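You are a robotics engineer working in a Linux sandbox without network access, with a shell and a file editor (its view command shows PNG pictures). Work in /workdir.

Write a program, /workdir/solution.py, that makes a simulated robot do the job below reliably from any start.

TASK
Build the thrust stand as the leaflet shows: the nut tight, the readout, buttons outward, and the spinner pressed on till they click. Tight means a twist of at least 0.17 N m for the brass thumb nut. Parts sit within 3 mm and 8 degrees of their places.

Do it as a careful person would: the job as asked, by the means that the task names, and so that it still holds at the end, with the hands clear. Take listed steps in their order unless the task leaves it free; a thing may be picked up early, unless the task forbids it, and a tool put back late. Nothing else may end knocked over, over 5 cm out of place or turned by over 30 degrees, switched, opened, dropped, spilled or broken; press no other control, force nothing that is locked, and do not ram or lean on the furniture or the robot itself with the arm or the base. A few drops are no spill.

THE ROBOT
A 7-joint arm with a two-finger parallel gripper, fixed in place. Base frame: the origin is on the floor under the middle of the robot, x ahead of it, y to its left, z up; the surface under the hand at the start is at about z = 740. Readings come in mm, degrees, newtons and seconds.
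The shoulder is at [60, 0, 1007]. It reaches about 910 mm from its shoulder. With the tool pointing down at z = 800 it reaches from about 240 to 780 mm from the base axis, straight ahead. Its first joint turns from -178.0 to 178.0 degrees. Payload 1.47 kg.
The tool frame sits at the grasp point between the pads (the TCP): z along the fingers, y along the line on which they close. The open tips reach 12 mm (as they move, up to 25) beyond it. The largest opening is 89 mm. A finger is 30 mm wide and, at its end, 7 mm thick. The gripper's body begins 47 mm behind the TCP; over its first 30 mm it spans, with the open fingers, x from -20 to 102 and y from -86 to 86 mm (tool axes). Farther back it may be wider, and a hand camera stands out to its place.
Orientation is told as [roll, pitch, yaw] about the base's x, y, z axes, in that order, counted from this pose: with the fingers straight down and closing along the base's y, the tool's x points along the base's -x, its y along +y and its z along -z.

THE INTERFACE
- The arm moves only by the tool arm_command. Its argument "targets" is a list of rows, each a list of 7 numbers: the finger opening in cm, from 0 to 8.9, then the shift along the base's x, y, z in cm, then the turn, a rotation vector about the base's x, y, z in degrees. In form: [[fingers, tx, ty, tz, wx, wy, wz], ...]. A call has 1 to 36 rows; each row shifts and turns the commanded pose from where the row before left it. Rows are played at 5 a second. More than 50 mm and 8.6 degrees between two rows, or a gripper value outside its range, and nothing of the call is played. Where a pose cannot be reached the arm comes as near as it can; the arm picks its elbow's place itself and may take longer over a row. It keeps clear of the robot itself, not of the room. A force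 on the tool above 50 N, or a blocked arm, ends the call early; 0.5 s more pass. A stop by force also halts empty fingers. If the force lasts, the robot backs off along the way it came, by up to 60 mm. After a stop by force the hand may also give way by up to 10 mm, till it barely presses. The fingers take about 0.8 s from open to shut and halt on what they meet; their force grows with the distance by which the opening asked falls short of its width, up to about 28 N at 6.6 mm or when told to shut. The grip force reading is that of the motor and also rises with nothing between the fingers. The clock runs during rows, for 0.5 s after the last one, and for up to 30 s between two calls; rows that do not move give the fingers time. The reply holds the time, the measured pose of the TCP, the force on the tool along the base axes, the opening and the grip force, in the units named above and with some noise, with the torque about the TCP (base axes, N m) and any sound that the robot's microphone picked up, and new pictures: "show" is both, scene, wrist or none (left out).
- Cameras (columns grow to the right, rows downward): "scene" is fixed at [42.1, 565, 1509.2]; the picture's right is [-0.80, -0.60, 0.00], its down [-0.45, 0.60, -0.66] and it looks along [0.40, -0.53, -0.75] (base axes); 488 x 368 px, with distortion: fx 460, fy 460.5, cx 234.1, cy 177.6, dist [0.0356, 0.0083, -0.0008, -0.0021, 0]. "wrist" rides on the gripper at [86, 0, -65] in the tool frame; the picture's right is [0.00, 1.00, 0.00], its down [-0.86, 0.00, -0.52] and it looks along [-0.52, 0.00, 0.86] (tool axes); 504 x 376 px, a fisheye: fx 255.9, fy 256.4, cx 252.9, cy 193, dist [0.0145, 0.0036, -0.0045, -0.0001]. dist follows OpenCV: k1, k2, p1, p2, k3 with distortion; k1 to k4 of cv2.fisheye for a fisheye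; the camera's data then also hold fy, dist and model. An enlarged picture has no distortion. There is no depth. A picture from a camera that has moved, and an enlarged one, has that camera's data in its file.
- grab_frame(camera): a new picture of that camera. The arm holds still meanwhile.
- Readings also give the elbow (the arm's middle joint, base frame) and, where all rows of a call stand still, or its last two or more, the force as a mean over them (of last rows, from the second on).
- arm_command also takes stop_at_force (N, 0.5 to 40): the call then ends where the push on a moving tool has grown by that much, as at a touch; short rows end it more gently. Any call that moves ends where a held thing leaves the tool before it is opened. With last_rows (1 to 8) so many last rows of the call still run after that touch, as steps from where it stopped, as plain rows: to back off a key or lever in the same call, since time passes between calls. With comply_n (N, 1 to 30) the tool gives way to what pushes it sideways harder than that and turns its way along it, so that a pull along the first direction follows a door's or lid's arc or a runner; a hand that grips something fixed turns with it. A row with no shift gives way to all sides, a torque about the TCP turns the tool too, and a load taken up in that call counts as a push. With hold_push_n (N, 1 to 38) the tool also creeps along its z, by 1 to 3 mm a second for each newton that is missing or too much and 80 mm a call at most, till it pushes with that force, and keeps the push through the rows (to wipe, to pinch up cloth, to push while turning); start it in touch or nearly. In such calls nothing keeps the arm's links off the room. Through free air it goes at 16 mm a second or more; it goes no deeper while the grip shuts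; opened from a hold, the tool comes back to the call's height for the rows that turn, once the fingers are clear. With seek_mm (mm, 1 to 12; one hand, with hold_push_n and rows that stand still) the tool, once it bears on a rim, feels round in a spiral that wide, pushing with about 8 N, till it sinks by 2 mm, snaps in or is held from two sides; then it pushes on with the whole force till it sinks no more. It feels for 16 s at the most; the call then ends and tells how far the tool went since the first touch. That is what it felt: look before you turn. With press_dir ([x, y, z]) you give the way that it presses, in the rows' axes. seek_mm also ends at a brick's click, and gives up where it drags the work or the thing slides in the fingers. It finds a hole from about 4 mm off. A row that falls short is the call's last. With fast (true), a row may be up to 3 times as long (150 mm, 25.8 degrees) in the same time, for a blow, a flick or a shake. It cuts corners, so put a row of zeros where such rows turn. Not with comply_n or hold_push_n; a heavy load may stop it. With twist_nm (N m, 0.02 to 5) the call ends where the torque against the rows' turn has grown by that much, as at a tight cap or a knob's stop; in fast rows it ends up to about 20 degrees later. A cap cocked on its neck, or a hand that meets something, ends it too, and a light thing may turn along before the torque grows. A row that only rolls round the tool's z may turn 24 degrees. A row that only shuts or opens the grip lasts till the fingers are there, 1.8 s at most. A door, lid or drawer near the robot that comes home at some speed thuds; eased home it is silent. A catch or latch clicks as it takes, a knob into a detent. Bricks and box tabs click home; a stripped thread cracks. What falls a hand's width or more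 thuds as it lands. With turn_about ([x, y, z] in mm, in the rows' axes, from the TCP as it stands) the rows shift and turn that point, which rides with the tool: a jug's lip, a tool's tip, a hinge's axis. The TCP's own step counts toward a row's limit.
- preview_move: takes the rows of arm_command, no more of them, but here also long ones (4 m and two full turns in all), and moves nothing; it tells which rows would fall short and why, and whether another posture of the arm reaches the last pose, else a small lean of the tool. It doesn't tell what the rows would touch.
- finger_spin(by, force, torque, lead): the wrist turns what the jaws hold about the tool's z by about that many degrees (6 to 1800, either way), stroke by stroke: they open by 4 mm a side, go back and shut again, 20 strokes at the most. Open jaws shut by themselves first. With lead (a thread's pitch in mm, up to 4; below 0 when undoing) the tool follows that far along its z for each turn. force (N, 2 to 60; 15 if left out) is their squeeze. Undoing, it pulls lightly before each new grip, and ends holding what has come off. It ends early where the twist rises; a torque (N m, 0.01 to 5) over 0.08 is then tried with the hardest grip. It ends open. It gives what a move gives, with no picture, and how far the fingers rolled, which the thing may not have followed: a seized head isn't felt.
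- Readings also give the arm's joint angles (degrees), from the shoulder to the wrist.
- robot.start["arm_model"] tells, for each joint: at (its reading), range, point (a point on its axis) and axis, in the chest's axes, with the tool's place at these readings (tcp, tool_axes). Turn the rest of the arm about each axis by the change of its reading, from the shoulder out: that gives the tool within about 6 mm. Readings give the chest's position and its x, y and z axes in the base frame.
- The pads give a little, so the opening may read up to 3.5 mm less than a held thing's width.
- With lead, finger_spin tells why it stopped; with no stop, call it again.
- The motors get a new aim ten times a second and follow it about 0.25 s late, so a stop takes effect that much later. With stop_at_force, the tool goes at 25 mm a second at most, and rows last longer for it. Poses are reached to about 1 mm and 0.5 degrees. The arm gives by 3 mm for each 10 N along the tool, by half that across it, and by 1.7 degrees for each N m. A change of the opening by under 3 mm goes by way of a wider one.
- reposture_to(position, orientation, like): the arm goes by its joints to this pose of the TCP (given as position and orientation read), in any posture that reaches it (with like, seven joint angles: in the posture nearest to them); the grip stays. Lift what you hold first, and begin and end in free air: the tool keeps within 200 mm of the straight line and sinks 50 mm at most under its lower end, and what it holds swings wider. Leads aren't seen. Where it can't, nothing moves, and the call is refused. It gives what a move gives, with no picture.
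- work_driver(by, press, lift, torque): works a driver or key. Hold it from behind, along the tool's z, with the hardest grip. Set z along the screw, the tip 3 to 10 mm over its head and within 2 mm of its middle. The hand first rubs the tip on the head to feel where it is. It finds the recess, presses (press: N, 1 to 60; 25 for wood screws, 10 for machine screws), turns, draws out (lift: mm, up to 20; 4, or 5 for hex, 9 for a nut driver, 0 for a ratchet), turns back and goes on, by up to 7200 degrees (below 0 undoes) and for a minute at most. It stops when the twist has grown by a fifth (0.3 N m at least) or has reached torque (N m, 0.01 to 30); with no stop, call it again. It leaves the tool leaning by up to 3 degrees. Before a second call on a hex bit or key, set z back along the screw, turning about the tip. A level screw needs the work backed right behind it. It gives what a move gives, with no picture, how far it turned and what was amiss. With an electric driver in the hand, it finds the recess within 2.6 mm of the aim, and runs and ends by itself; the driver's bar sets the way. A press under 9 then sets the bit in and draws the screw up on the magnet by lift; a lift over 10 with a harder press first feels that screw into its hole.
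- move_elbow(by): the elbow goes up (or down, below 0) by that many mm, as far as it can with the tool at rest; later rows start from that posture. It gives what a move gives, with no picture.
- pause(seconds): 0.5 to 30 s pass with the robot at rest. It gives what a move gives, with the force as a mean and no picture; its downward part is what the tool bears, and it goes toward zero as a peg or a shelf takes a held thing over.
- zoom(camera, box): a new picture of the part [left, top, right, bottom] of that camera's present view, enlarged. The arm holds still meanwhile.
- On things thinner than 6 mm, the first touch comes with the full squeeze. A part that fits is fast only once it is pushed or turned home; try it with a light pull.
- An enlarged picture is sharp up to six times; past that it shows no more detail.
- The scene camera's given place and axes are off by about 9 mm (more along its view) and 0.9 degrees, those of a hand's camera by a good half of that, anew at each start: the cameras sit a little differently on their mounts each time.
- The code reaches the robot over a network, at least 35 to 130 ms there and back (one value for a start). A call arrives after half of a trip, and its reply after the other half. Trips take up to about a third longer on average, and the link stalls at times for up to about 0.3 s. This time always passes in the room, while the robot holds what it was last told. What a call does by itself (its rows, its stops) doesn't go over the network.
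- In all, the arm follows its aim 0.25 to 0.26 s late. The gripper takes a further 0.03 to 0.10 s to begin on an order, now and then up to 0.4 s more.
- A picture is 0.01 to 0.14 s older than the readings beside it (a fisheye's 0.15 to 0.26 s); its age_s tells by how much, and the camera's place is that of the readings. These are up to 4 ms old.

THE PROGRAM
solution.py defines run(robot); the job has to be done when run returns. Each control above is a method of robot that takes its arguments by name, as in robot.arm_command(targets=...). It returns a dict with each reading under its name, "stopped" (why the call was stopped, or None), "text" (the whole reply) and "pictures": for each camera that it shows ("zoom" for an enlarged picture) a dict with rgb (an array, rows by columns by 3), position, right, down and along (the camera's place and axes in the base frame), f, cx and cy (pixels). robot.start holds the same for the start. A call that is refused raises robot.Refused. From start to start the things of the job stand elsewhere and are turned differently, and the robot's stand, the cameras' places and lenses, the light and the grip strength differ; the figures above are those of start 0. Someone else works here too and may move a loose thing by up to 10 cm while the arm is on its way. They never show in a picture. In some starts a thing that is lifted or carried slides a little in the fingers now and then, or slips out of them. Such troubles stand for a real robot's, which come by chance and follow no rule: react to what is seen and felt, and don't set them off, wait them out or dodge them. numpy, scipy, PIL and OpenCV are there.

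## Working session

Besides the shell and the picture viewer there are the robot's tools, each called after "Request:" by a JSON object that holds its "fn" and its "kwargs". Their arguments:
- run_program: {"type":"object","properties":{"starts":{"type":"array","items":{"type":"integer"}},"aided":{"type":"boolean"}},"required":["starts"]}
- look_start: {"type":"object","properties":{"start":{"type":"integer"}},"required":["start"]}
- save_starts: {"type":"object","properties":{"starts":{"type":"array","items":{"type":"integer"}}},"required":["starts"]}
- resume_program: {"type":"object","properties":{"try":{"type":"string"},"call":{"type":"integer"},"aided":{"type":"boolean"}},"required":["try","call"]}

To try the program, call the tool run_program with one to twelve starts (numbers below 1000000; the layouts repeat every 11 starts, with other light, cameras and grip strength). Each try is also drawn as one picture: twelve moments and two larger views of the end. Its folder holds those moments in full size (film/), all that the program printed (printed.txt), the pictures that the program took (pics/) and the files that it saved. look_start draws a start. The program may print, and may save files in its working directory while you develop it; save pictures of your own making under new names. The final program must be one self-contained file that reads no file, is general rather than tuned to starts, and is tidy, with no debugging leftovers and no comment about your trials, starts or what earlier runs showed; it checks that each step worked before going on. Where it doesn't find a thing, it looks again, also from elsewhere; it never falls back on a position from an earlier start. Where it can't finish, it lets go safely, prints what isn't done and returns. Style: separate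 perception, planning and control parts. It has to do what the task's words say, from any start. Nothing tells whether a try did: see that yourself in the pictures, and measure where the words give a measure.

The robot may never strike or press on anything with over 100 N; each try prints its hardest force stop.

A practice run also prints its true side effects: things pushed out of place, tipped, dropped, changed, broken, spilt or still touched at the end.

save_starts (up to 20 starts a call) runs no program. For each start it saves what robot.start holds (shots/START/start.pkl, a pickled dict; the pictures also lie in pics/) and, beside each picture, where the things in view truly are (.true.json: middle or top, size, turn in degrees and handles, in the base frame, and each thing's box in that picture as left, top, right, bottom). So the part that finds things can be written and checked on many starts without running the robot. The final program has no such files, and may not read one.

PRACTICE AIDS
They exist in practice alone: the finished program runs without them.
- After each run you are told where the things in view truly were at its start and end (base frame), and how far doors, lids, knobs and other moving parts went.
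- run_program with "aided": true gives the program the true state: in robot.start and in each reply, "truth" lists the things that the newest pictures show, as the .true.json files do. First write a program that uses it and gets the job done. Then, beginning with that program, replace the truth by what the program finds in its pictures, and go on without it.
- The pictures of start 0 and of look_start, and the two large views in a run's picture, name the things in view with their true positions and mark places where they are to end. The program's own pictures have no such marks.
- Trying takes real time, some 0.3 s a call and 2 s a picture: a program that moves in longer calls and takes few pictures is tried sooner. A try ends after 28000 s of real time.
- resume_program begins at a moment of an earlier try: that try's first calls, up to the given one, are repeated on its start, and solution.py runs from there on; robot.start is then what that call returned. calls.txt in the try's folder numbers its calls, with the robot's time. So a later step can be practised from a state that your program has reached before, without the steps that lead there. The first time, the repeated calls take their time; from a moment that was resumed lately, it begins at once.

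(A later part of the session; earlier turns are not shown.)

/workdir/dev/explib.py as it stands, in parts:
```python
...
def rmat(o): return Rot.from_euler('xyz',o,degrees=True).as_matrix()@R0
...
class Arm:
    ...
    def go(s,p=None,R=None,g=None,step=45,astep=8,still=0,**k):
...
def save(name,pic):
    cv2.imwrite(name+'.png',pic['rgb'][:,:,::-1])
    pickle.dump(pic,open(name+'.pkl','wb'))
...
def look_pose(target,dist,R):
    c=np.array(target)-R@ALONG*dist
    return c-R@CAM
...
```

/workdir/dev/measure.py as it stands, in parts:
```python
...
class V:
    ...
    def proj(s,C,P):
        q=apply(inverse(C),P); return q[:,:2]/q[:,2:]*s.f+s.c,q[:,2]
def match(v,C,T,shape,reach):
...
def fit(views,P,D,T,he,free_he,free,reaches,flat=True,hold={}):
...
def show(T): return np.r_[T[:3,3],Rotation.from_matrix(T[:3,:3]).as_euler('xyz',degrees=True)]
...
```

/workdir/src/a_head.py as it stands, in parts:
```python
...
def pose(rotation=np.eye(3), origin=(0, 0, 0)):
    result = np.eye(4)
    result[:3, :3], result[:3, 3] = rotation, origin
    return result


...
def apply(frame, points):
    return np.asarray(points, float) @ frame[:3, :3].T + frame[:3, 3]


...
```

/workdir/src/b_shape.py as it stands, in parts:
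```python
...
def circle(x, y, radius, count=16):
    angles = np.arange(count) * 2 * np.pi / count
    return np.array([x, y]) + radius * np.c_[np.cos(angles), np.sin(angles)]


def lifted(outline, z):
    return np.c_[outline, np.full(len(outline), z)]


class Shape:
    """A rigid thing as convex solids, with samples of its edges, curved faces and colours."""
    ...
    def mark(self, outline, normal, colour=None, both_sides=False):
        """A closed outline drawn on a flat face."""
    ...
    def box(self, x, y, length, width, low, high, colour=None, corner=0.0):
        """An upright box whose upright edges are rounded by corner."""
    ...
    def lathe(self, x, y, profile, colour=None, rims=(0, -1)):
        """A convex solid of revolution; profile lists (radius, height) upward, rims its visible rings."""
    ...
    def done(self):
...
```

View /tmp/a.png

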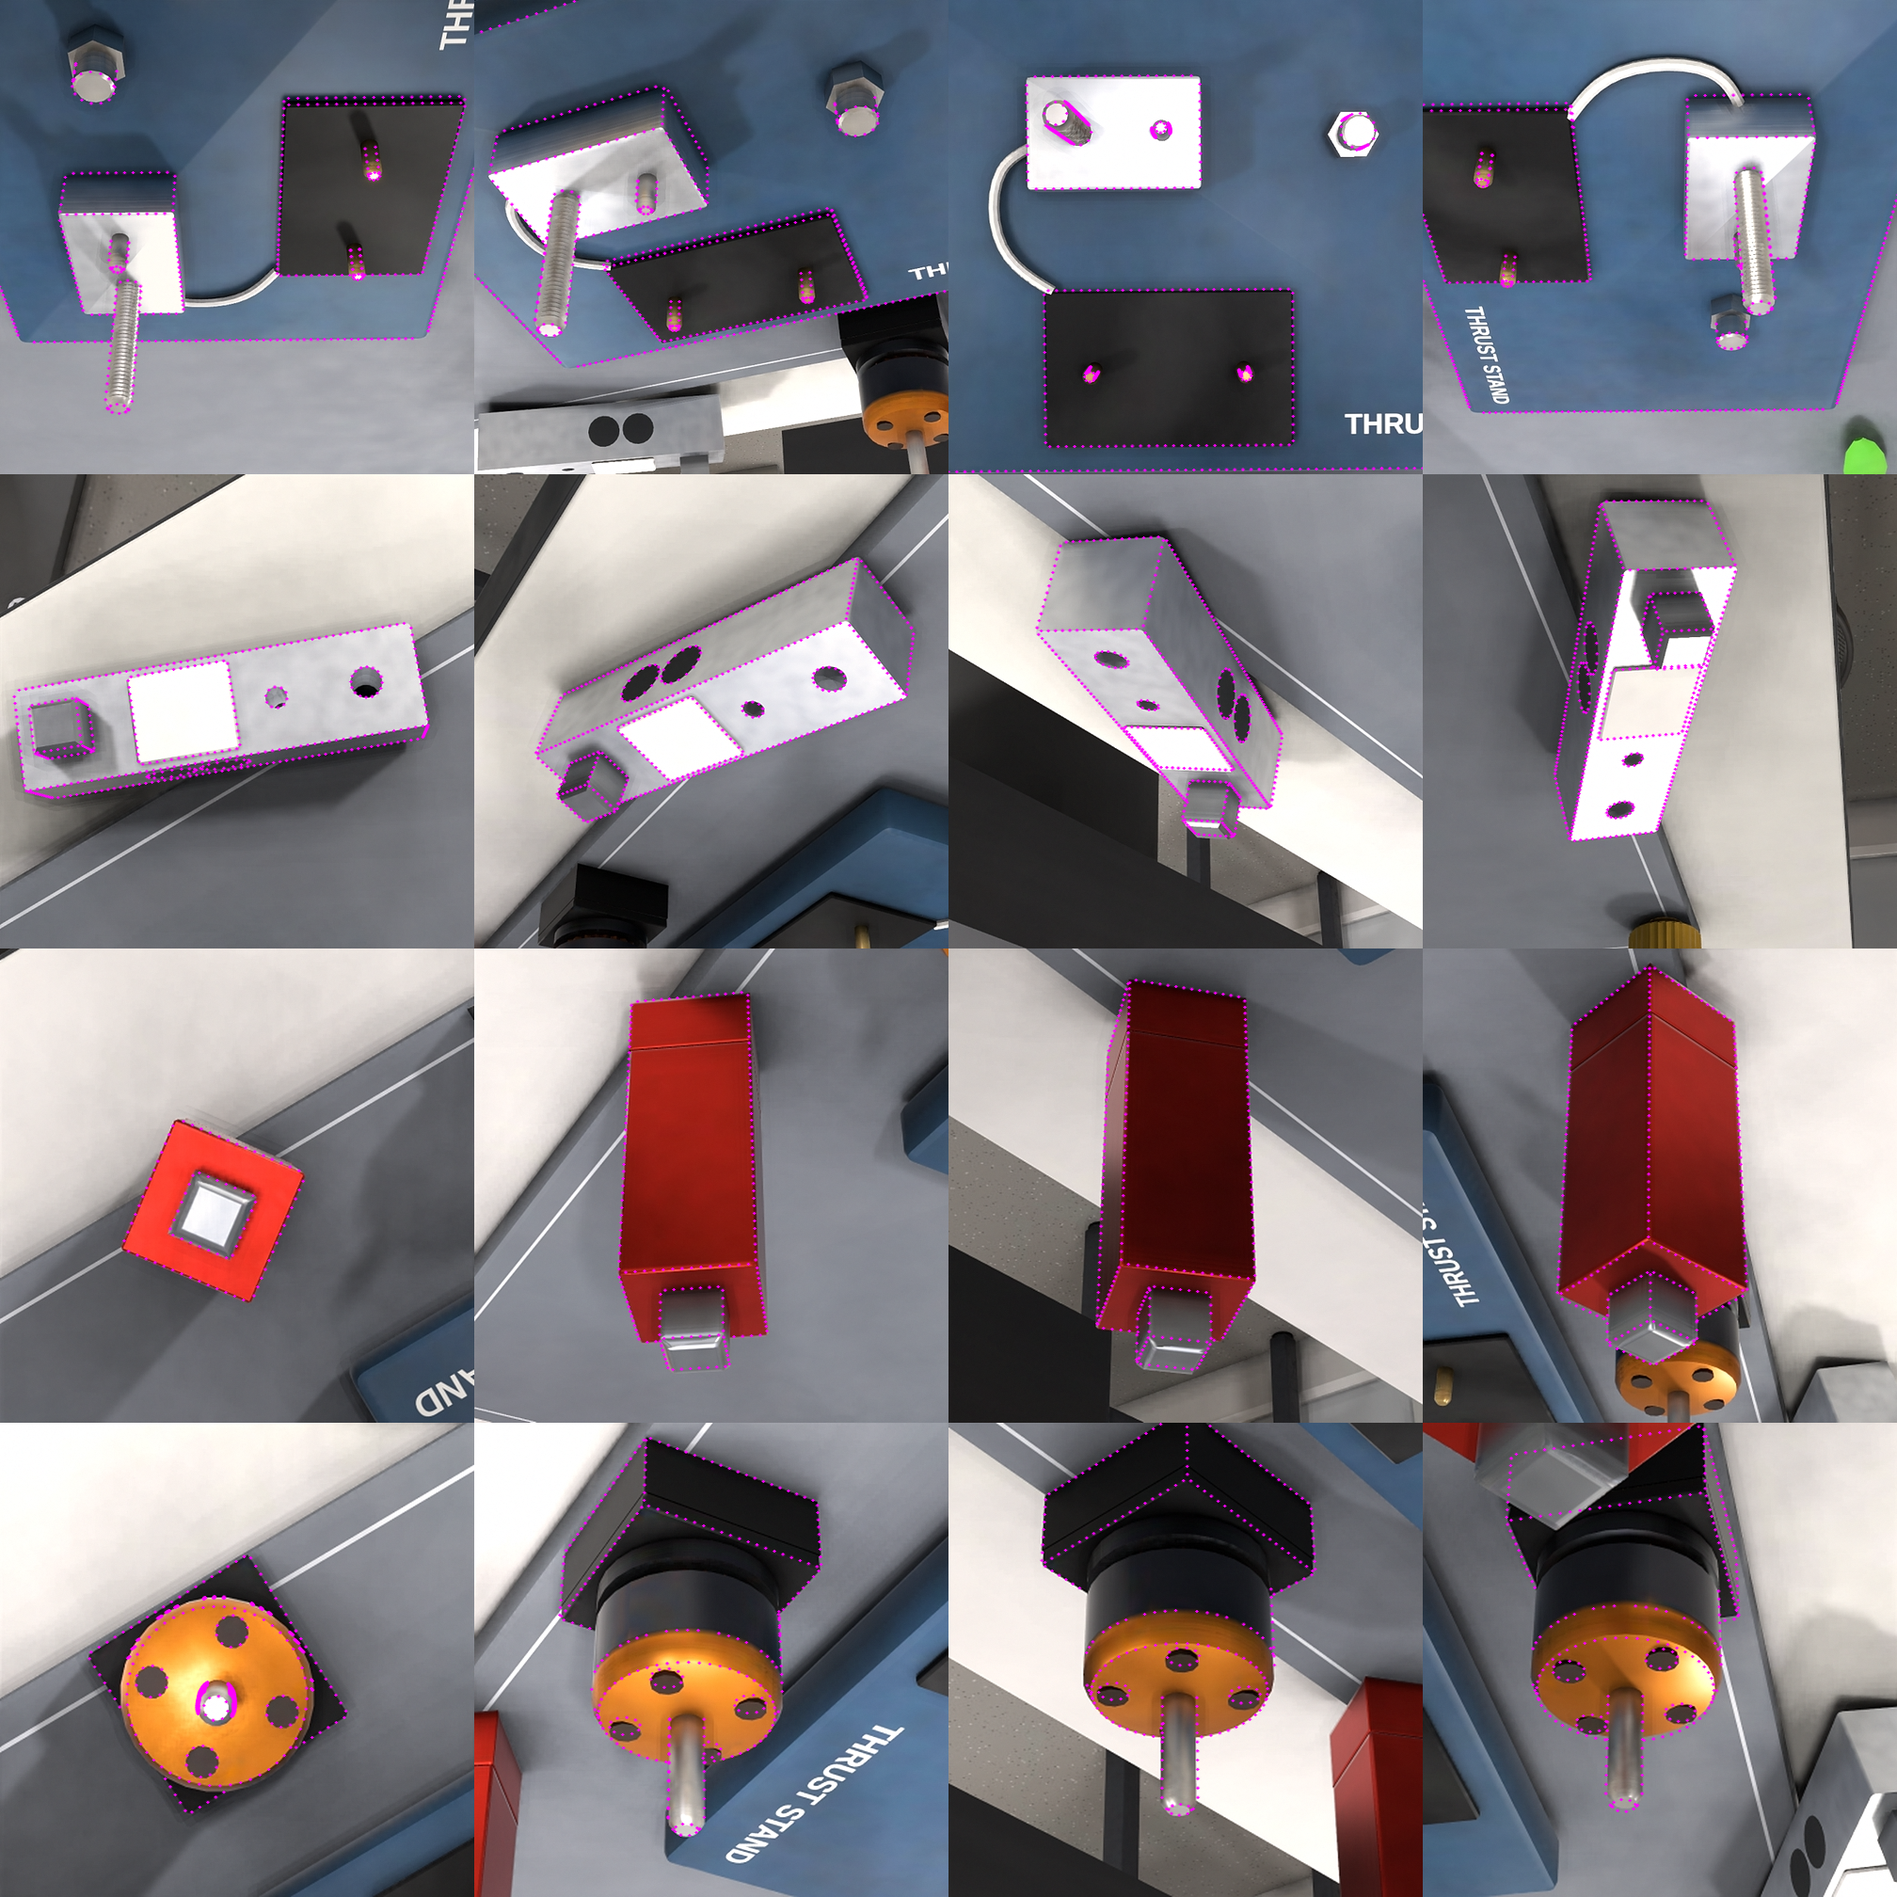

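View /tmp/b.png

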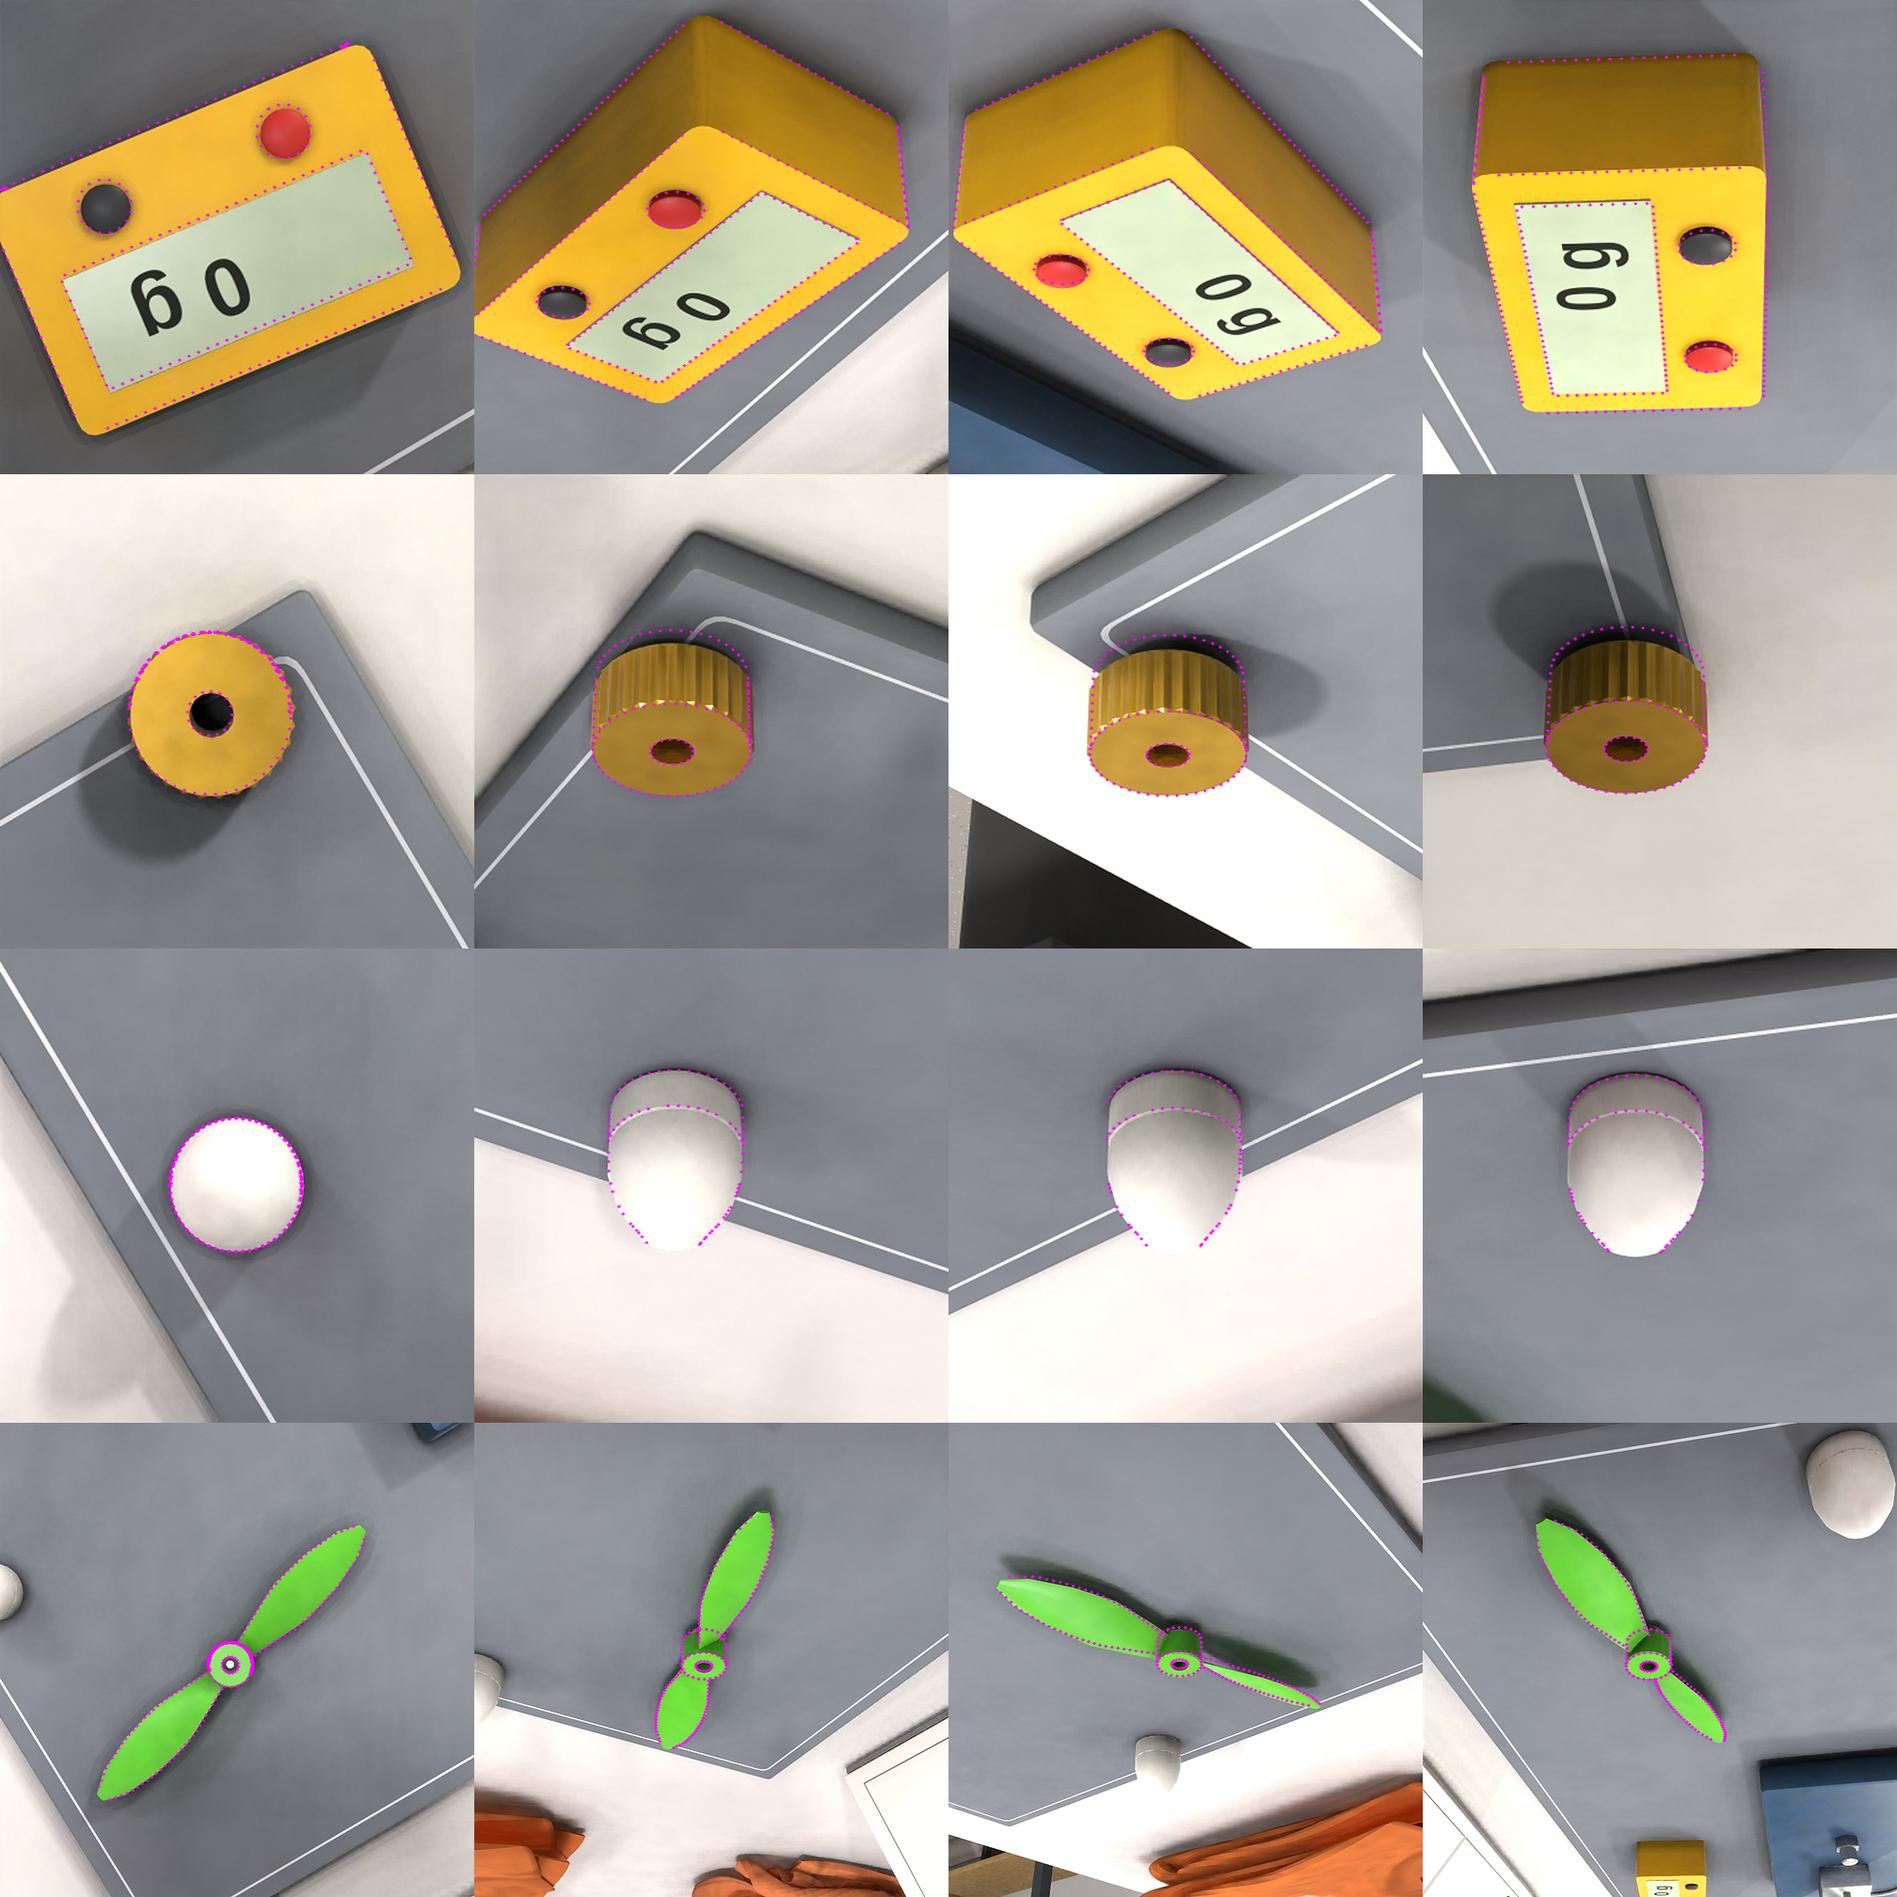

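```bash
cd /workdir; cat > dev/measure3.py <<'EOF'
import sys; sys.path.insert(0,'/workdir/dev')
from measure import *
import measure
def P(d):
    s=Shape(2.0137)
    s.box(0,0,d['L'],d['W'],0,d['h'],'blue',corner=3)
    s.edges=[e for e in s.edges if e[2]>1]; s.curved=[]
    s.box(d['px'],d['py'],d['pl'],d['pw'],d['h'],d['ph'],'black')
    s.box(d['bx'],d['by'],d['bl'],d['bw'],d['h'],d['bh'],corner=1)
    s.edges=[e for e in s.edges if not(abs(e[2]-d['h'])<.01 and e[11]<0)]
    for x in (d['p1'],d['p2']): s.mark(lifted(circle(x,d['piny'],d['pr2'],8),d['pt']),Z)
    s.lathe(d['sx'],d['sy'],[(d['sr'],d['bh']),(d['sr'],d['st']-1),(d['sr2'],d['st'])])
    s.lathe(d['dx'],d['sy'],[(d['dr'],d['bh']),(d['dr'],d['dt']-1.5),(d['dr2'],d['dt'])],rims=(-1,))
    s.mark(lifted(circle(d['ox'],d['sy'],d['or']),d['ot']),Z)
    return s.done()
T,he,D=pickle.load(open('/workdir/dev/cal1.pkl','rb'))
vs=[V(f'/workdir/runs/007_start0/base_{i}.pkl') for i in range(15)]+[V(f'/workdir/runs/005_start0/base{i}_{y}_z.pkl') for i in (0,1,2) for y in (-20,-90,-180,-270)]
D={k:v*.992 for k,v in D.items()}; D.update(L=168.7,W=119.1)
T,he,D,q=fit(vs,P,D,T,he,1,list(D),[1.5,1.5,1,1,1,.8,.8,.8,.8])
print(show(T),show(he),q,{k:round(float(x),2) for k,x in D.items()})
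pickle.dump((T,he,D),open('/workdir/dev/cal2.pkl','wb'))
s=P(D)
for v in vs:
    C=v.given@he; pts,tg,n,w,mm=match(v,C,T,s,1.0); r=((tg-v.proj(C,apply(T,pts))[0])*n).sum(1)*mm
    x=np.zeros(2)
    for i in range(5):
        ww=w/(1+((r-n@x)/.25)**2)**2; x=np.linalg.solve(n.T@(n*ww[:,None]),n.T@(ww*r))
    print(v.name[-18:],x,np.round(np.median(abs(r)),2),np.round(np.median(abs(r-n@x)),2))
EOF
time python3 dev/measure3.py
```

```text
[451.16 138.93 747.74  -0.04  -0.19 -89.46] [2.81 1.46 7.28 0.13 0.16 0.13] (np.float64(0.10911538740635493), np.float64(0.7887881126978)) {'h': 15.25, 'px': -20.08, 'py': -34.08, 'pl': 60.48, 'pw': 38.24, 'ph': 17.12, 'bx': -32.14, 'by': 22.1, 'bl': 39.75, 'bw': 25.71, 'bh': 27.8, 'p1': -38.12, 'p2': -1.96, 'piny': -34.15, 'pr': 1.13, 'pr2': 1.29, 'pt': 26.89, 'sx': -40.17, 'sy': 22.18, 'sr': 2.96, 'sr2': 2.1, 'st': 61.2, 'dx': -21.08, 'dr': 2.01, 'dr2': 1.18, 'dt': 36.43, 'ox': 24.21, 'ot': 27.19, 'or': 4.01, 'L': 169.27, 'W': 119.35}
_start0/base_0.pkl [-0.28 -0.16] 0.24 0.1
_start0/base_1.pkl [-0.06 -0.06] 0.07 0.06
_start0/base_2.pkl [0.01 0.07] 0.09 0.08
_start0/base_3.pkl [-0.01  0.07] 0.07 0.06
_start0/base_4.pkl [-0.15 -0.05] 0.13 0.1
_start0/base_5.pkl [-0.04 -0.09] 0.08 0.06
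_start0/base_6.pkl [-0.54 -0.56] 0.62 0.12
_start0/base_7.pkl [0.16 0.09] 0.23 0.15
_start0/base_8.pkl [-0.01  0.01] 0.05 0.05
_start0/base_9.pkl [-0.05 -0.1 ] 0.11 0.11
start0/base_10.pkl [ 0.01 -0.01] 0.08 0.08
start0/base_11.pkl [-0.06  0.09] 0.12 0.08
start0/base_12.pkl [0.07 0.17] 0.08 0.06
start0/base_13.pkl [-0.09  0.08] 0.11 0.06
start0/base_14.pkl [0.18 0.24] 0.24 0.06
t0/base0_-20_z.pkl [0.12 0.12] 0.1 0.11
t0/base0_-90_z.pkl [ 0.01 -0.38] 0.13 0.06
0/base0_-180_z.pkl [-0.08 -0.  ] 0.08 0.06
0/base0_-270_z.pkl [-0.02 -0.09] 0.09 0.07
t0/base1_-20_z.pkl [0.22 0.03] 0.15 0.05
t0/base1_-90_z.pkl [ 0.06 -0.26] 0.1 0.05
0/base1_-180_z.pkl [-0.02 -0.01] 0.07 0.06
0/base1_-270_z.pkl [ 0.07 -0.16] 0.12 0.07
t0/base2_-20_z.pkl [ 0.18 -0.04] 0.03 0.02
t0/base2_-90_z.pkl [ 0.07 -0.29] 0.09 0.03
0/base2_-180_z.pkl [-0.18 -0.14] 0.2 0.12
0/base2_-270_z.pkl [-0.09 -0.13] 0.11 0.11
real	0m39.029s
user	0m39.802s
sys	0m0.465s
```

```bash
cd /workdir
cat > dev/fing.py <<'EOF'
import sys; sys.path.insert(0,'/workdir/dev')
from measure import *
T,he,D=pickle.load(open('/workdir/dev/cal2.pkl','rb'))
M=pose(np.c_[[0,1,0],[-np.cos(np.radians(31.15)),0,-np.sin(np.radians(31.15))],[-np.sin(np.radians(31.15)),0,np.cos(np.radians(31.15))]],[86.3,0,-64.45])@he
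print(M[:3,3])
rows=[]
for g in (22,60):
    v=V(f'/workdir/runs/006_start0/gz{g}.pkl'); im=cv2.resize((255*(v.rgb[:,:,::-1]/255)**.6).astype(np.uint8),None,fx=1.6,fy=1.6)
    def dot(P,c):
        u=(v.proj(M,np.array([P],float))[0][0]+.5)*1.6-.5; cv2.circle(im,(int(u[0]),int(u[1])),2,c,-1)
    tip=12+np.sqrt(55**2-(g/2-8.98)**2)-42.04
    for dz in range(0,80,10):
        for dy in (0,7,14,21,28): dot([15,g/2+dy,tip-dz],(0,255,255)); 
        dot([-15,g/2,tip-dz],(0,0,255)); dot([-15,-g/2,tip-dz],(0,0,255))
    for x in (-10,-5,0,5,10): dot([x,g/2,tip],(0,255,0));dot([x,-g/2,tip],(0,255,0))
    rows.append(im)
cv2.imwrite('/tmp/a.png',np.hstack(rows))
EOF
python3 dev/fing.py
cat dev/explib.py > solution.py; cat >> solution.py <<'EOF'
def run(robot):
    a=Arm(robot)
    tr={t['name'].split()[-1]:t for t in robot.start['truth']}
    b=np.array(tr['base']['centre']); b[2]=765
    def view(tag,c,h,yaw,el,dist):
        R=Rot.from_euler('z',yaw,degrees=True).as_matrix()@rmat([0,el,0])
        p=look_pose(c,dist,R)
        r=a.go(p,R,still=2,step=30)
        z=robot.zoom(camera='wrist',box=[int(253-h),int(193-h),int(253+h),int(193+h)])['pictures']['zoom']
        z['reading']={k:r[k] for k in ('position','orientation','joint angles','gripper_width')}
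        save(f'{tag}',z)
    a.go([a.p[0],a.p[1],1060],rmat([0,0,-30]))
    for i,(dx,dy,yaw,el) in enumerate([(30,0,-30,25),(30,-190,-40,22),(60,0,-10,5),(30,200,-10,22),(30,200,-150,25),(30,-170,-200,25)]):
        view(f'wide_{i}',b+[dx,dy,0],135,yaw+np.degrees(np.arctan2(b[1]+dy,b[0]))*.5-10,el,400)
    for i,(yaw,el,d) in enumerate([(-270,25,230),(-270,-15,250),(-180,5,230),(-90,-15,230),(-90,28,260),(-20,0,230)]):
        view(f'base_{i}',b,170*.55/d*256,yaw,el,d)
EOF
```

```text
[ 81.29   2.81 -58.98]
```

View /tmp/a.png

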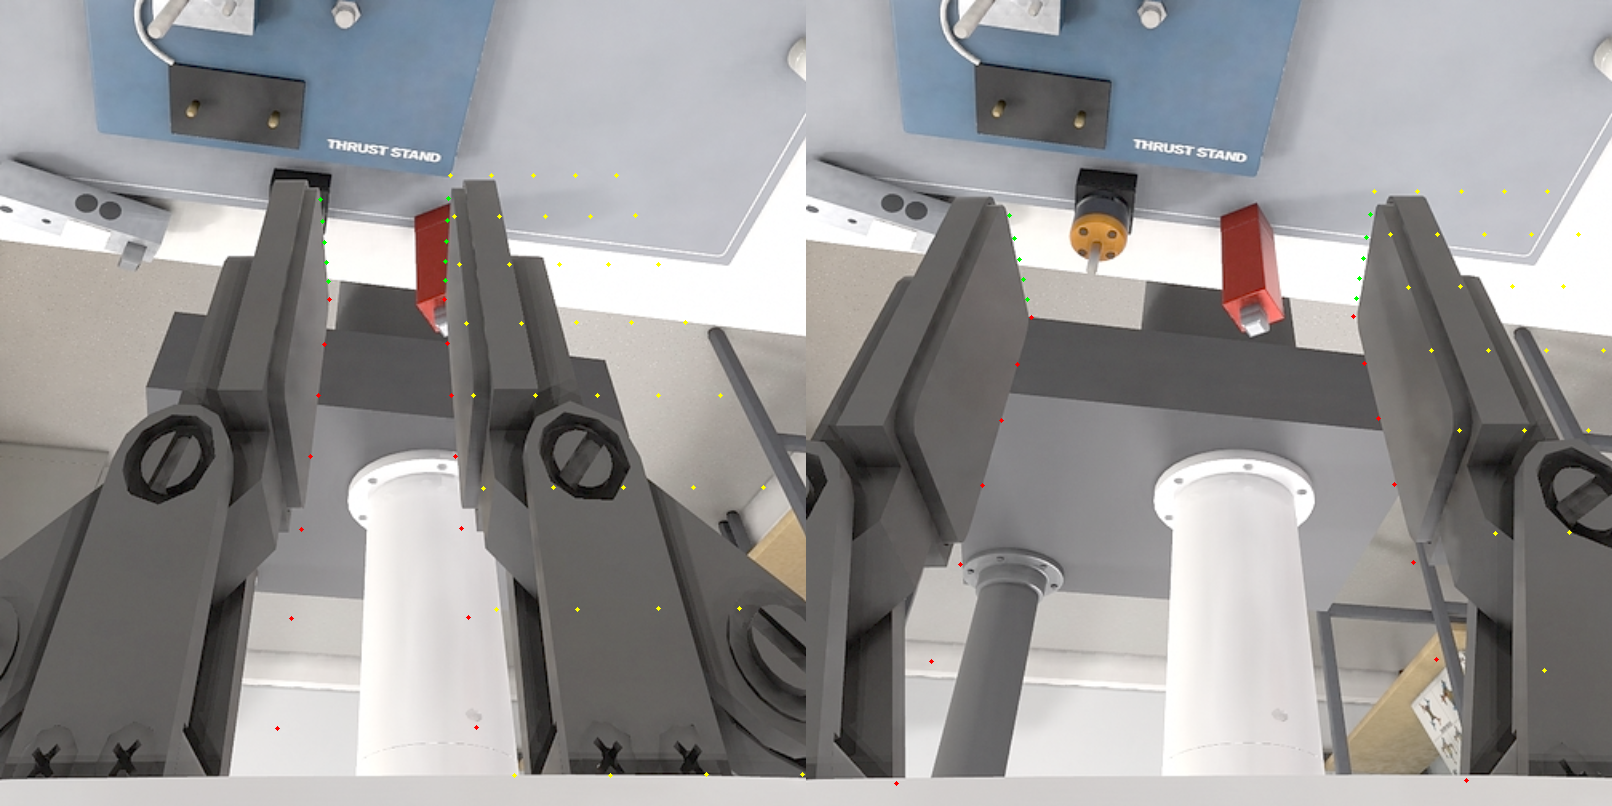

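Request:
{"fn": "run_program", "kwargs": {"starts": [0,1,2,3,4,5,6,7,8,9,10], "aided": true}}

```text
start 0: the program ran to its end; ended at 38 s after 25 calls; force stops 0; side effects: none; picture: runs/008_start0/film.png
truly, at the start (base frame, mm): thrust stand base middle [450.0, 139.0, 778.0], turned -89.0 degrees; load cell middle [329.0, 239.0, 761.0], turned -110.0 degrees; motor post middle [348.0, 49.0, 783.0], turned 127.0 degrees; test motor middle [356.0, 126.0, 776.0], turned -88.0 degrees; green test propeller middle [542.0, -40.0, 757.0], turned -74.0 degrees; brass thumb nut middle [347.0, 376.0, 755.0], turned -140.0 degrees; spinner cap middle [480.0, -99.0, 760.0], turned 123.0 degrees; readout module middle [568.0, 170.0, 758.0], turned -97.0 degrees; grey work board middle [480.0, 139.0, 749.0], turned -89.0 degrees; thrust stand leaflet middle [763.0, 102.0, 873.0], turned -93.0 degrees
truly, at the end (base frame, mm): thrust stand base middle [450.0, 139.0, 778.0], turned -89.0 degrees; load cell middle [329.0, 239.0, 761.0], turned -110.0 degrees; motor post middle [348.0, 49.0, 783.0], turned 127.0 degrees; test motor middle [356.0, 126.0, 776.0], turned -88.0 degrees; green test propeller middle [542.0, -40.0, 757.0], turned -74.0 degrees; brass thumb nut middle [347.0, 376.0, 755.0], turned -140.0 degrees; spinner cap middle [480.0, -99.0, 760.0], turned 123.0 degrees; readout module middle [568.0, 170.0, 758.0], turned -97.0 degrees; grey work board middle [480.0, 139.0, 749.0], turned -89.0 degrees; thrust stand leaflet middle [763.0, 102.0, 873.0], turned -93.0 degrees

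start 1: the program ran to its end; ended at 39 s after 25 calls; force stops 0; side effects: none; picture: runs/008_start1/film.png
truly, at the start (base frame, mm): thrust stand base middle [530.0, 181.0, 778.0], turned -92.0 degrees; load cell middle [412.0, 133.0, 763.0], turned -135.0 degrees; motor post middle [640.0, 424.0, 783.0], turned 135.0 degrees; test motor middle [688.0, -63.0, 776.0], turned 119.0 degrees; green test propeller middle [612.0, -2.0, 757.0], turned -77.0 degrees; brass thumb nut middle [722.0, 300.0, 747.0], turned 30.0 degrees; spinner cap middle [564.0, -115.0, 752.0], turned -14.0 degrees; readout module middle [433.0, 430.0, 758.0], turned -77.0 degrees; grey work board middle [560.0, 180.0, 749.0], turned -92.0 degrees
truly, at the end (base frame, mm): thrust stand base middle [530.0, 181.0, 778.0], turned -92.0 degrees; load cell middle [412.0, 133.0, 763.0], turned -135.0 degrees; motor post middle [640.0, 424.0, 783.0], turned 135.0 degrees; test motor middle [688.0, -63.0, 776.0], turned 119.0 degrees; green test propeller middle [612.0, -2.0, 757.0], turned -77.0 degrees; brass thumb nut middle [722.0, 300.0, 747.0], turned 30.0 degrees; spinner cap middle [564.0, -115.0, 752.0], turned -14.0 degrees; readout module middle [433.0, 430.0, 758.0], turned -77.0 degrees; grey work board middle [560.0, 180.0, 749.0], turned -92.0 degrees; thrust stand leaflet middle [880.0, 131.0, 873.0], turned -98.0 degrees; folded orange t-shirt middle [553.0, -265.0, 771.0], turned -89.0 degrees; folded orange t-shirt middle [562.0, -272.0, 750.0], turned -91.0 degrees

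start 2: the program ran to its end; ended at 38 s after 25 calls; force stops 0; side effects: none; picture: runs/008_start2/film.png
truly, at the start (base frame, mm): thrust stand base middle [556.0, 230.0, 778.0], turned -87.0 degrees; load cell middle [567.0, 465.0, 763.0], turned 85.0 degrees; motor post middle [399.0, 169.0, 751.0], turned -163.0 degrees; test motor middle [493.0, 6.0, 776.0], turned -159.0 degrees; green test propeller middle [656.0, 56.0, 757.0], turned -72.0 degrees; brass thumb nut middle [558.0, 375.0, 755.0], turned -153.0 degrees; spinner cap middle [622.0, -72.0, 752.0], turned 172.0 degrees; readout module middle [493.0, 438.0, 758.0], turned -27.0 degrees; folded orange t-shirt middle [553.0, -215.0, 771.0], turned -89.0 degrees; grey work board middle [586.0, 232.0, 749.0], turned -87.0 degrees
truly, at the end (base frame, mm): thrust stand base middle [556.0, 230.0, 778.0], turned -87.0 degrees; load cell middle [567.0, 465.0, 763.0], turned 85.0 degrees; motor post middle [399.0, 169.0, 751.0], turned -163.0 degrees; test motor middle [493.0, 6.0, 776.0], turned -159.0 degrees; green test propeller middle [656.0, 56.0, 757.0], turned -72.0 degrees; brass thumb nut middle [558.0, 375.0, 755.0], turned -153.0 degrees; readout module middle [493.0, 438.0, 758.0], turned -27.0 degrees; grey work board middle [586.0, 232.0, 749.0], turned -87.0 degrees; folded orange t-shirt middle [553.0, -215.0, 771.0], turned -89.0 degrees; thrust stand leaflet middle [892.0, 254.0, 873.0], turned -93.0 degrees; folded orange t-shirt middle [562.0, -222.0, 750.0], turned -91.0 degrees

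start 3: the program ran to its end; ended at 36 s after 25 calls; force stops 0; side effects: none; picture: runs/008_start3/film.png
truly, at the start (base frame, mm): thrust stand base middle [554.0, 227.0, 778.0], turned -89.0 degrees; load cell middle [538.0, 396.0, 763.0], turned -87.0 degrees; motor post middle [699.0, 342.0, 783.0], turned 153.0 degrees; test motor middle [712.0, 23.0, 776.0], turned 132.0 degrees; green test propeller middle [647.0, 48.0, 757.0], turned -74.0 degrees; brass thumb nut middle [468.0, 532.0, 747.0], turned -87.0 degrees; spinner cap middle [699.0, 78.0, 760.0], turned 177.0 degrees; readout module middle [437.0, 324.0, 757.0], turned 0.0 degrees; grey work board middle [584.0, 227.0, 749.0], turned -89.0 degrees
truly, at the end (base frame, mm): thrust stand base middle [554.0, 227.0, 778.0], turned -89.0 degrees; load cell middle [538.0, 396.0, 763.0], turned -87.0 degrees; motor post middle [699.0, 342.0, 783.0], turned 153.0 degrees; test motor middle [712.0, 23.0, 776.0], turned 132.0 degrees; green test propeller middle [647.0, 48.0, 757.0], turned -74.0 degrees; spinner cap middle [699.0, 78.0, 760.0], turned 177.0 degrees; readout module middle [437.0, 324.0, 757.0], turned 0.0 degrees; grey work board middle [584.0, 227.0, 749.0], turned -89.0 degrees; folded orange t-shirt middle [553.0, -215.0, 771.0], turned -89.0 degrees; thrust stand leaflet middle [888.0, 241.0, 873.0], turned -83.0 degrees; folded orange t-shirt middle [562.0, -222.0, 750.0], turned -91.0 degrees

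start 4: the program ran to its end; ended at 38 s after 25 calls; force stops 0; side effects: none; picture: runs/008_start4/film.png
truly, at the start (base frame, mm): thrust stand base middle [483.0, 261.0, 778.0], turned -91.0 degrees; load cell middle [580.0, 489.0, 763.0], turned -70.0 degrees; motor post middle [467.0, 444.0, 783.0], turned 2.0 degrees; test motor middle [387.0, 421.0, 776.0], turned 35.0 degrees; green test propeller middle [568.0, 79.0, 757.0], turned -76.0 degrees; brass thumb nut middle [650.0, 401.0, 755.0], turned -27.0 degrees; spinner cap middle [474.0, 371.0, 760.0], turned 4.0 degrees; readout module middle [448.0, 537.0, 756.0], turned 58.0 degrees; grey work board middle [513.0, 260.0, 749.0], turned -91.0 degrees
truly, at the end (base frame, mm): thrust stand base middle [483.0, 261.0, 778.0], turned -91.0 degrees; load cell middle [580.0, 489.0, 763.0], turned -70.0 degrees; motor post middle [467.0, 444.0, 783.0], turned 2.0 degrees; test motor middle [387.0, 421.0, 776.0], turned 35.0 degrees; green test propeller middle [568.0, 79.0, 757.0], turned -76.0 degrees; brass thumb nut middle [650.0, 401.0, 755.0], turned -27.0 degrees; spinner cap middle [474.0, 371.0, 760.0], turned 4.0 degrees; readout module middle [448.0, 537.0, 756.0], turned 58.0 degrees; grey work board middle [513.0, 260.0, 749.0], turned -91.0 degrees; thrust stand leaflet middle [812.0, 337.0, 873.0], turned -88.0 degrees

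start 5: the program ran to its end; ended at 38 s after 25 calls; force stops 0; side effects: none; picture: runs/008_start5/film.png
truly, at the start (base frame, mm): thrust stand base middle [488.0, 134.0, 778.0], turned -91.0 degrees; load cell middle [433.0, 329.0, 763.0], turned 59.0 degrees; motor post middle [505.0, 247.0, 783.0], turned -140.0 degrees; test motor middle [593.0, -163.0, 768.0], turned -92.0 degrees; green test propeller middle [574.0, -48.0, 757.0], turned -76.0 degrees; brass thumb nut middle [560.0, 324.0, 755.0], turned -110.0 degrees; spinner cap middle [400.0, 229.0, 760.0], turned -36.0 degrees; readout module middle [569.0, 252.0, 758.0], turned 176.0 degrees; grey work board middle [518.0, 133.0, 749.0], turned -91.0 degrees
truly, at the end (base frame, mm): thrust stand base middle [488.0, 134.0, 778.0], turned -91.0 degrees; load cell middle [433.0, 329.0, 763.0], turned 59.0 degrees; motor post middle [505.0, 247.0, 783.0], turned -140.0 degrees; test motor middle [593.0, -163.0, 768.0], turned -92.0 degrees; green test propeller middle [574.0, -48.0, 757.0], turned -76.0 degrees; brass thumb nut middle [560.0, 324.0, 755.0], turned -110.0 degrees; spinner cap middle [400.0, 229.0, 760.0], turned -36.0 degrees; readout module middle [569.0, 252.0, 758.0], turned 176.0 degrees; grey work board middle [518.0, 133.0, 749.0], turned -91.0 degrees; thrust stand leaflet middle [832.0, 98.0, 873.0], turned -97.0 degrees

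start 6: the program ran to its end; ended at 37 s after 25 calls; force stops 0; side effects: none; picture: runs/008_start6/film.png
truly, at the start (base frame, mm): thrust stand base middle [642.0, 218.0, 778.0], turned -87.0 degrees; load cell middle [530.0, 383.0, 763.0], turned -156.0 degrees; motor post middle [676.0, 342.0, 783.0], turned 55.0 degrees; test motor middle [610.0, 20.0, 776.0], turned -117.0 degrees; green test propeller middle [740.0, 42.0, 757.0], turned -72.0 degrees; brass thumb nut middle [757.0, 441.0, 755.0], turned 71.0 degrees; spinner cap middle [541.0, 311.0, 760.0], turned -90.0 degrees; readout module middle [809.0, 372.0, 757.0], turned -70.0 degrees; grey work board middle [672.0, 219.0, 749.0], turned -87.0 degrees; folded orange t-shirt middle [653.0, -215.0, 771.0], turned -89.0 degrees; folded orange t-shirt middle [662.0, -222.0, 750.0], turned -91.0 degrees
truly, at the end (base frame, mm): thrust stand base middle [642.0, 218.0, 778.0], turned -87.0 degrees; load cell middle [530.0, 383.0, 763.0], turned -156.0 degrees; motor post middle [676.0, 342.0, 783.0], turned 55.0 degrees; test motor middle [610.0, 20.0, 776.0], turned -117.0 degrees; green test propeller middle [740.0, 42.0, 757.0], turned -72.0 degrees; brass thumb nut middle [757.0, 441.0, 755.0], turned 71.0 degrees; spinner cap middle [541.0, 311.0, 760.0], turned -90.0 degrees; readout module middle [809.0, 372.0, 757.0], turned -70.0 degrees; grey work board middle [672.0, 219.0, 749.0], turned -87.0 degrees; folded orange t-shirt middle [653.0, -215.0, 771.0], turned -89.0 degrees; folded orange t-shirt middle [662.0, -222.0, 750.0], turned -91.0 degrees

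start 7: the program ran to its end; ended at 37 s after 25 calls; force stops 0; side effects: none; picture: runs/008_start7/film.png
truly, at the start (base frame, mm): thrust stand base middle [590.0, 185.0, 778.0], turned -90.0 degrees; load cell middle [788.0, 352.0, 751.0], turned 91.0 degrees; motor post middle [460.0, 398.0, 775.0], turned 154.0 degrees; test motor middle [623.0, -14.0, 776.0], turned 167.0 degrees; green test propeller middle [680.0, 5.0, 757.0], turned -75.0 degrees; brass thumb nut middle [483.0, 323.0, 755.0], turned 82.0 degrees; spinner cap middle [783.0, 41.0, 752.0], turned -153.0 degrees; readout module middle [491.0, 464.0, 755.0], turned 157.0 degrees; grey work board middle [620.0, 185.0, 749.0], turned -90.0 degrees
truly, at the end (base frame, mm): thrust stand base middle [590.0, 185.0, 778.0], turned -90.0 degrees; load cell middle [788.0, 352.0, 751.0], turned 91.0 degrees; motor post middle [460.0, 398.0, 775.0], turned 154.0 degrees; test motor middle [623.0, -14.0, 776.0], turned 167.0 degrees; green test propeller middle [680.0, 5.0, 757.0], turned -75.0 degrees; brass thumb nut middle [483.0, 323.0, 755.0], turned 82.0 degrees; spinner cap middle [783.0, 41.0, 752.0], turned -153.0 degrees; readout module middle [491.0, 464.0, 755.0], turned 157.0 degrees; grey work board middle [620.0, 185.0, 749.0], turned -90.0 degrees; folded orange t-shirt middle [603.0, -265.0, 771.0], turned -89.0 degrees; folded orange t-shirt middle [612.0, -272.0, 750.0], turned -91.0 degrees; thrust stand leaflet middle [926.0, 170.0, 873.0], turned -88.0 degrees

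start 8: the program ran to its end; ended at 31 s after 25 calls; force stops 0; side effects: none; picture: runs/008_start8/film.png
truly, at the start (base frame, mm): thrust stand base middle [440.0, 135.0, 778.0], turned -90.0 degrees; load cell middle [349.0, 332.0, 763.0], turned 77.0 degrees; motor post middle [634.0, 205.0, 775.0], turned -171.0 degrees; test motor middle [332.0, 204.0, 776.0], turned -54.0 degrees; green test propeller middle [530.0, -45.0, 757.0], turned -75.0 degrees; brass thumb nut middle [565.0, 367.0, 755.0], turned -17.0 degrees; spinner cap middle [446.0, -18.0, 760.0], turned 103.0 degrees; readout module middle [372.0, 429.0, 750.0], turned -137.0 degrees; folded orange t-shirt middle [453.0, -315.0, 771.0], turned -89.0 degrees; folded orange t-shirt middle [462.0, -322.0, 750.0], turned -91.0 degrees; grey work board middle [470.0, 135.0, 749.0], turned -90.0 degrees
truly, at the end (base frame, mm): thrust stand base middle [440.0, 135.0, 778.0], turned -90.0 degrees; load cell middle [349.0, 332.0, 763.0], turned 77.0 degrees; motor post middle [634.0, 205.0, 775.0], turned -171.0 degrees; test motor middle [332.0, 204.0, 776.0], turned -54.0 degrees; green test propeller middle [530.0, -45.0, 757.0], turned -75.0 degrees; brass thumb nut middle [565.0, 367.0, 755.0], turned -17.0 degrees; spinner cap middle [446.0, -18.0, 760.0], turned 103.0 degrees; readout module middle [372.0, 429.0, 750.0], turned -137.0 degrees; grey work board middle [470.0, 135.0, 749.0], turned -90.0 degrees; folded orange t-shirt middle [453.0, -315.0, 771.0], turned -89.0 degrees; folded orange t-shirt middle [462.0, -322.0, 750.0], turned -91.0 degrees

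start 9: the program ran to its end; ended at 29 s after 25 calls; force stops 0; side effects: none; picture: runs/008_start9/film.png
truly, at the start (base frame, mm): thrust stand base middle [545.0, 90.0, 778.0], turned -87.0 degrees; load cell middle [583.0, 386.0, 755.0], turned -169.0 degrees; motor post middle [514.0, 337.0, 783.0], turned 53.0 degrees; test motor middle [551.0, -74.0, 776.0], turned 21.0 degrees; green test propeller middle [643.0, -86.0, 757.0], turned -72.0 degrees; brass thumb nut middle [441.0, 196.0, 755.0], turned -52.0 degrees; spinner cap middle [438.0, 137.0, 760.0], turned 159.0 degrees; readout module middle [461.0, 306.0, 758.0], turned 87.0 degrees; grey work board middle [575.0, 91.0, 749.0], turned -87.0 degrees; thrust stand leaflet middle [852.0, 76.0, 873.0], turned -89.0 degrees; folded orange t-shirt middle [553.0, -365.0, 771.0], turned -89.0 degrees; folded orange t-shirt middle [562.0, -372.0, 750.0], turned -91.0 degrees
truly, at the end (base frame, mm): thrust stand base middle [545.0, 90.0, 778.0], turned -87.0 degrees; load cell middle [583.0, 386.0, 755.0], turned -169.0 degrees; motor post middle [514.0, 337.0, 783.0], turned 53.0 degrees; test motor middle [551.0, -74.0, 776.0], turned 21.0 degrees; green test propeller middle [643.0, -86.0, 757.0], turned -72.0 degrees; brass thumb nut middle [441.0, 196.0, 755.0], turned -52.0 degrees; spinner cap middle [438.0, 137.0, 760.0], turned 159.0 degrees; readout module middle [461.0, 306.0, 758.0], turned 87.0 degrees; grey work board middle [575.0, 91.0, 749.0], turned -87.0 degrees; thrust stand leaflet middle [852.0, 76.0, 873.0], turned -89.0 degrees

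start 10: the program ran to its end; ended at 31 s after 25 calls; force stops 0; side effects: none; picture: runs/008_start10/film.png
truly, at the start (base frame, mm): thrust stand base middle [440.0, 85.0, 778.0], turned -90.0 degrees; load cell middle [534.0, 346.0, 764.0], turned 87.0 degrees; motor post middle [325.0, 361.0, 775.0], turned 27.0 degrees; test motor middle [342.0, 210.0, 776.0], turned 18.0 degrees; green test propeller middle [530.0, -95.0, 757.0], turned -75.0 degrees; brass thumb nut middle [299.0, 301.0, 747.0], turned -97.0 degrees; spinner cap middle [306.0, -26.0, 752.0], turned -141.0 degrees; readout module middle [608.0, 241.0, 758.0], turned 5.0 degrees; folded orange t-shirt middle [453.0, -365.0, 771.0], turned -89.0 degrees; folded orange t-shirt middle [462.0, -372.0, 750.0], turned -91.0 degrees; grey work board middle [470.0, 85.0, 749.0], turned -90.0 degrees; thrust stand leaflet middle [749.0, -15.0, 873.0], turned -89.0 degrees
truly, at the end (base frame, mm): thrust stand base middle [440.0, 85.0, 778.0], turned -90.0 degrees; load cell middle [534.0, 346.0, 764.0], turned 87.0 degrees; motor post middle [325.0, 361.0, 775.0], turned 27.0 degrees; test motor middle [342.0, 210.0, 776.0], turned 18.0 degrees; green test propeller middle [530.0, -95.0, 757.0], turned -75.0 degrees; brass thumb nut middle [299.0, 301.0, 747.0], turned -97.0 degrees; spinner cap middle [306.0, -26.0, 752.0], turned -141.0 degrees; readout module middle [608.0, 241.0, 758.0], turned 5.0 degrees; grey work board middle [470.0, 85.0, 749.0], turned -90.0 degrees; thrust stand leaflet middle [749.0, -15.0, 873.0], turned -89.0 degrees
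```

```bash
cd /workdir; python3 -c "
import cv2,numpy as np
im=np.vstack([np.hstack([cv2.imread(f'runs/008_start{s}/wide_{i}.png') for i in ii]) for s in (2,7) for ii in ([0,1,2],[3,4,5])])
cv2.imwrite('/tmp/a.png',im)"
```

```text
(no output)
```

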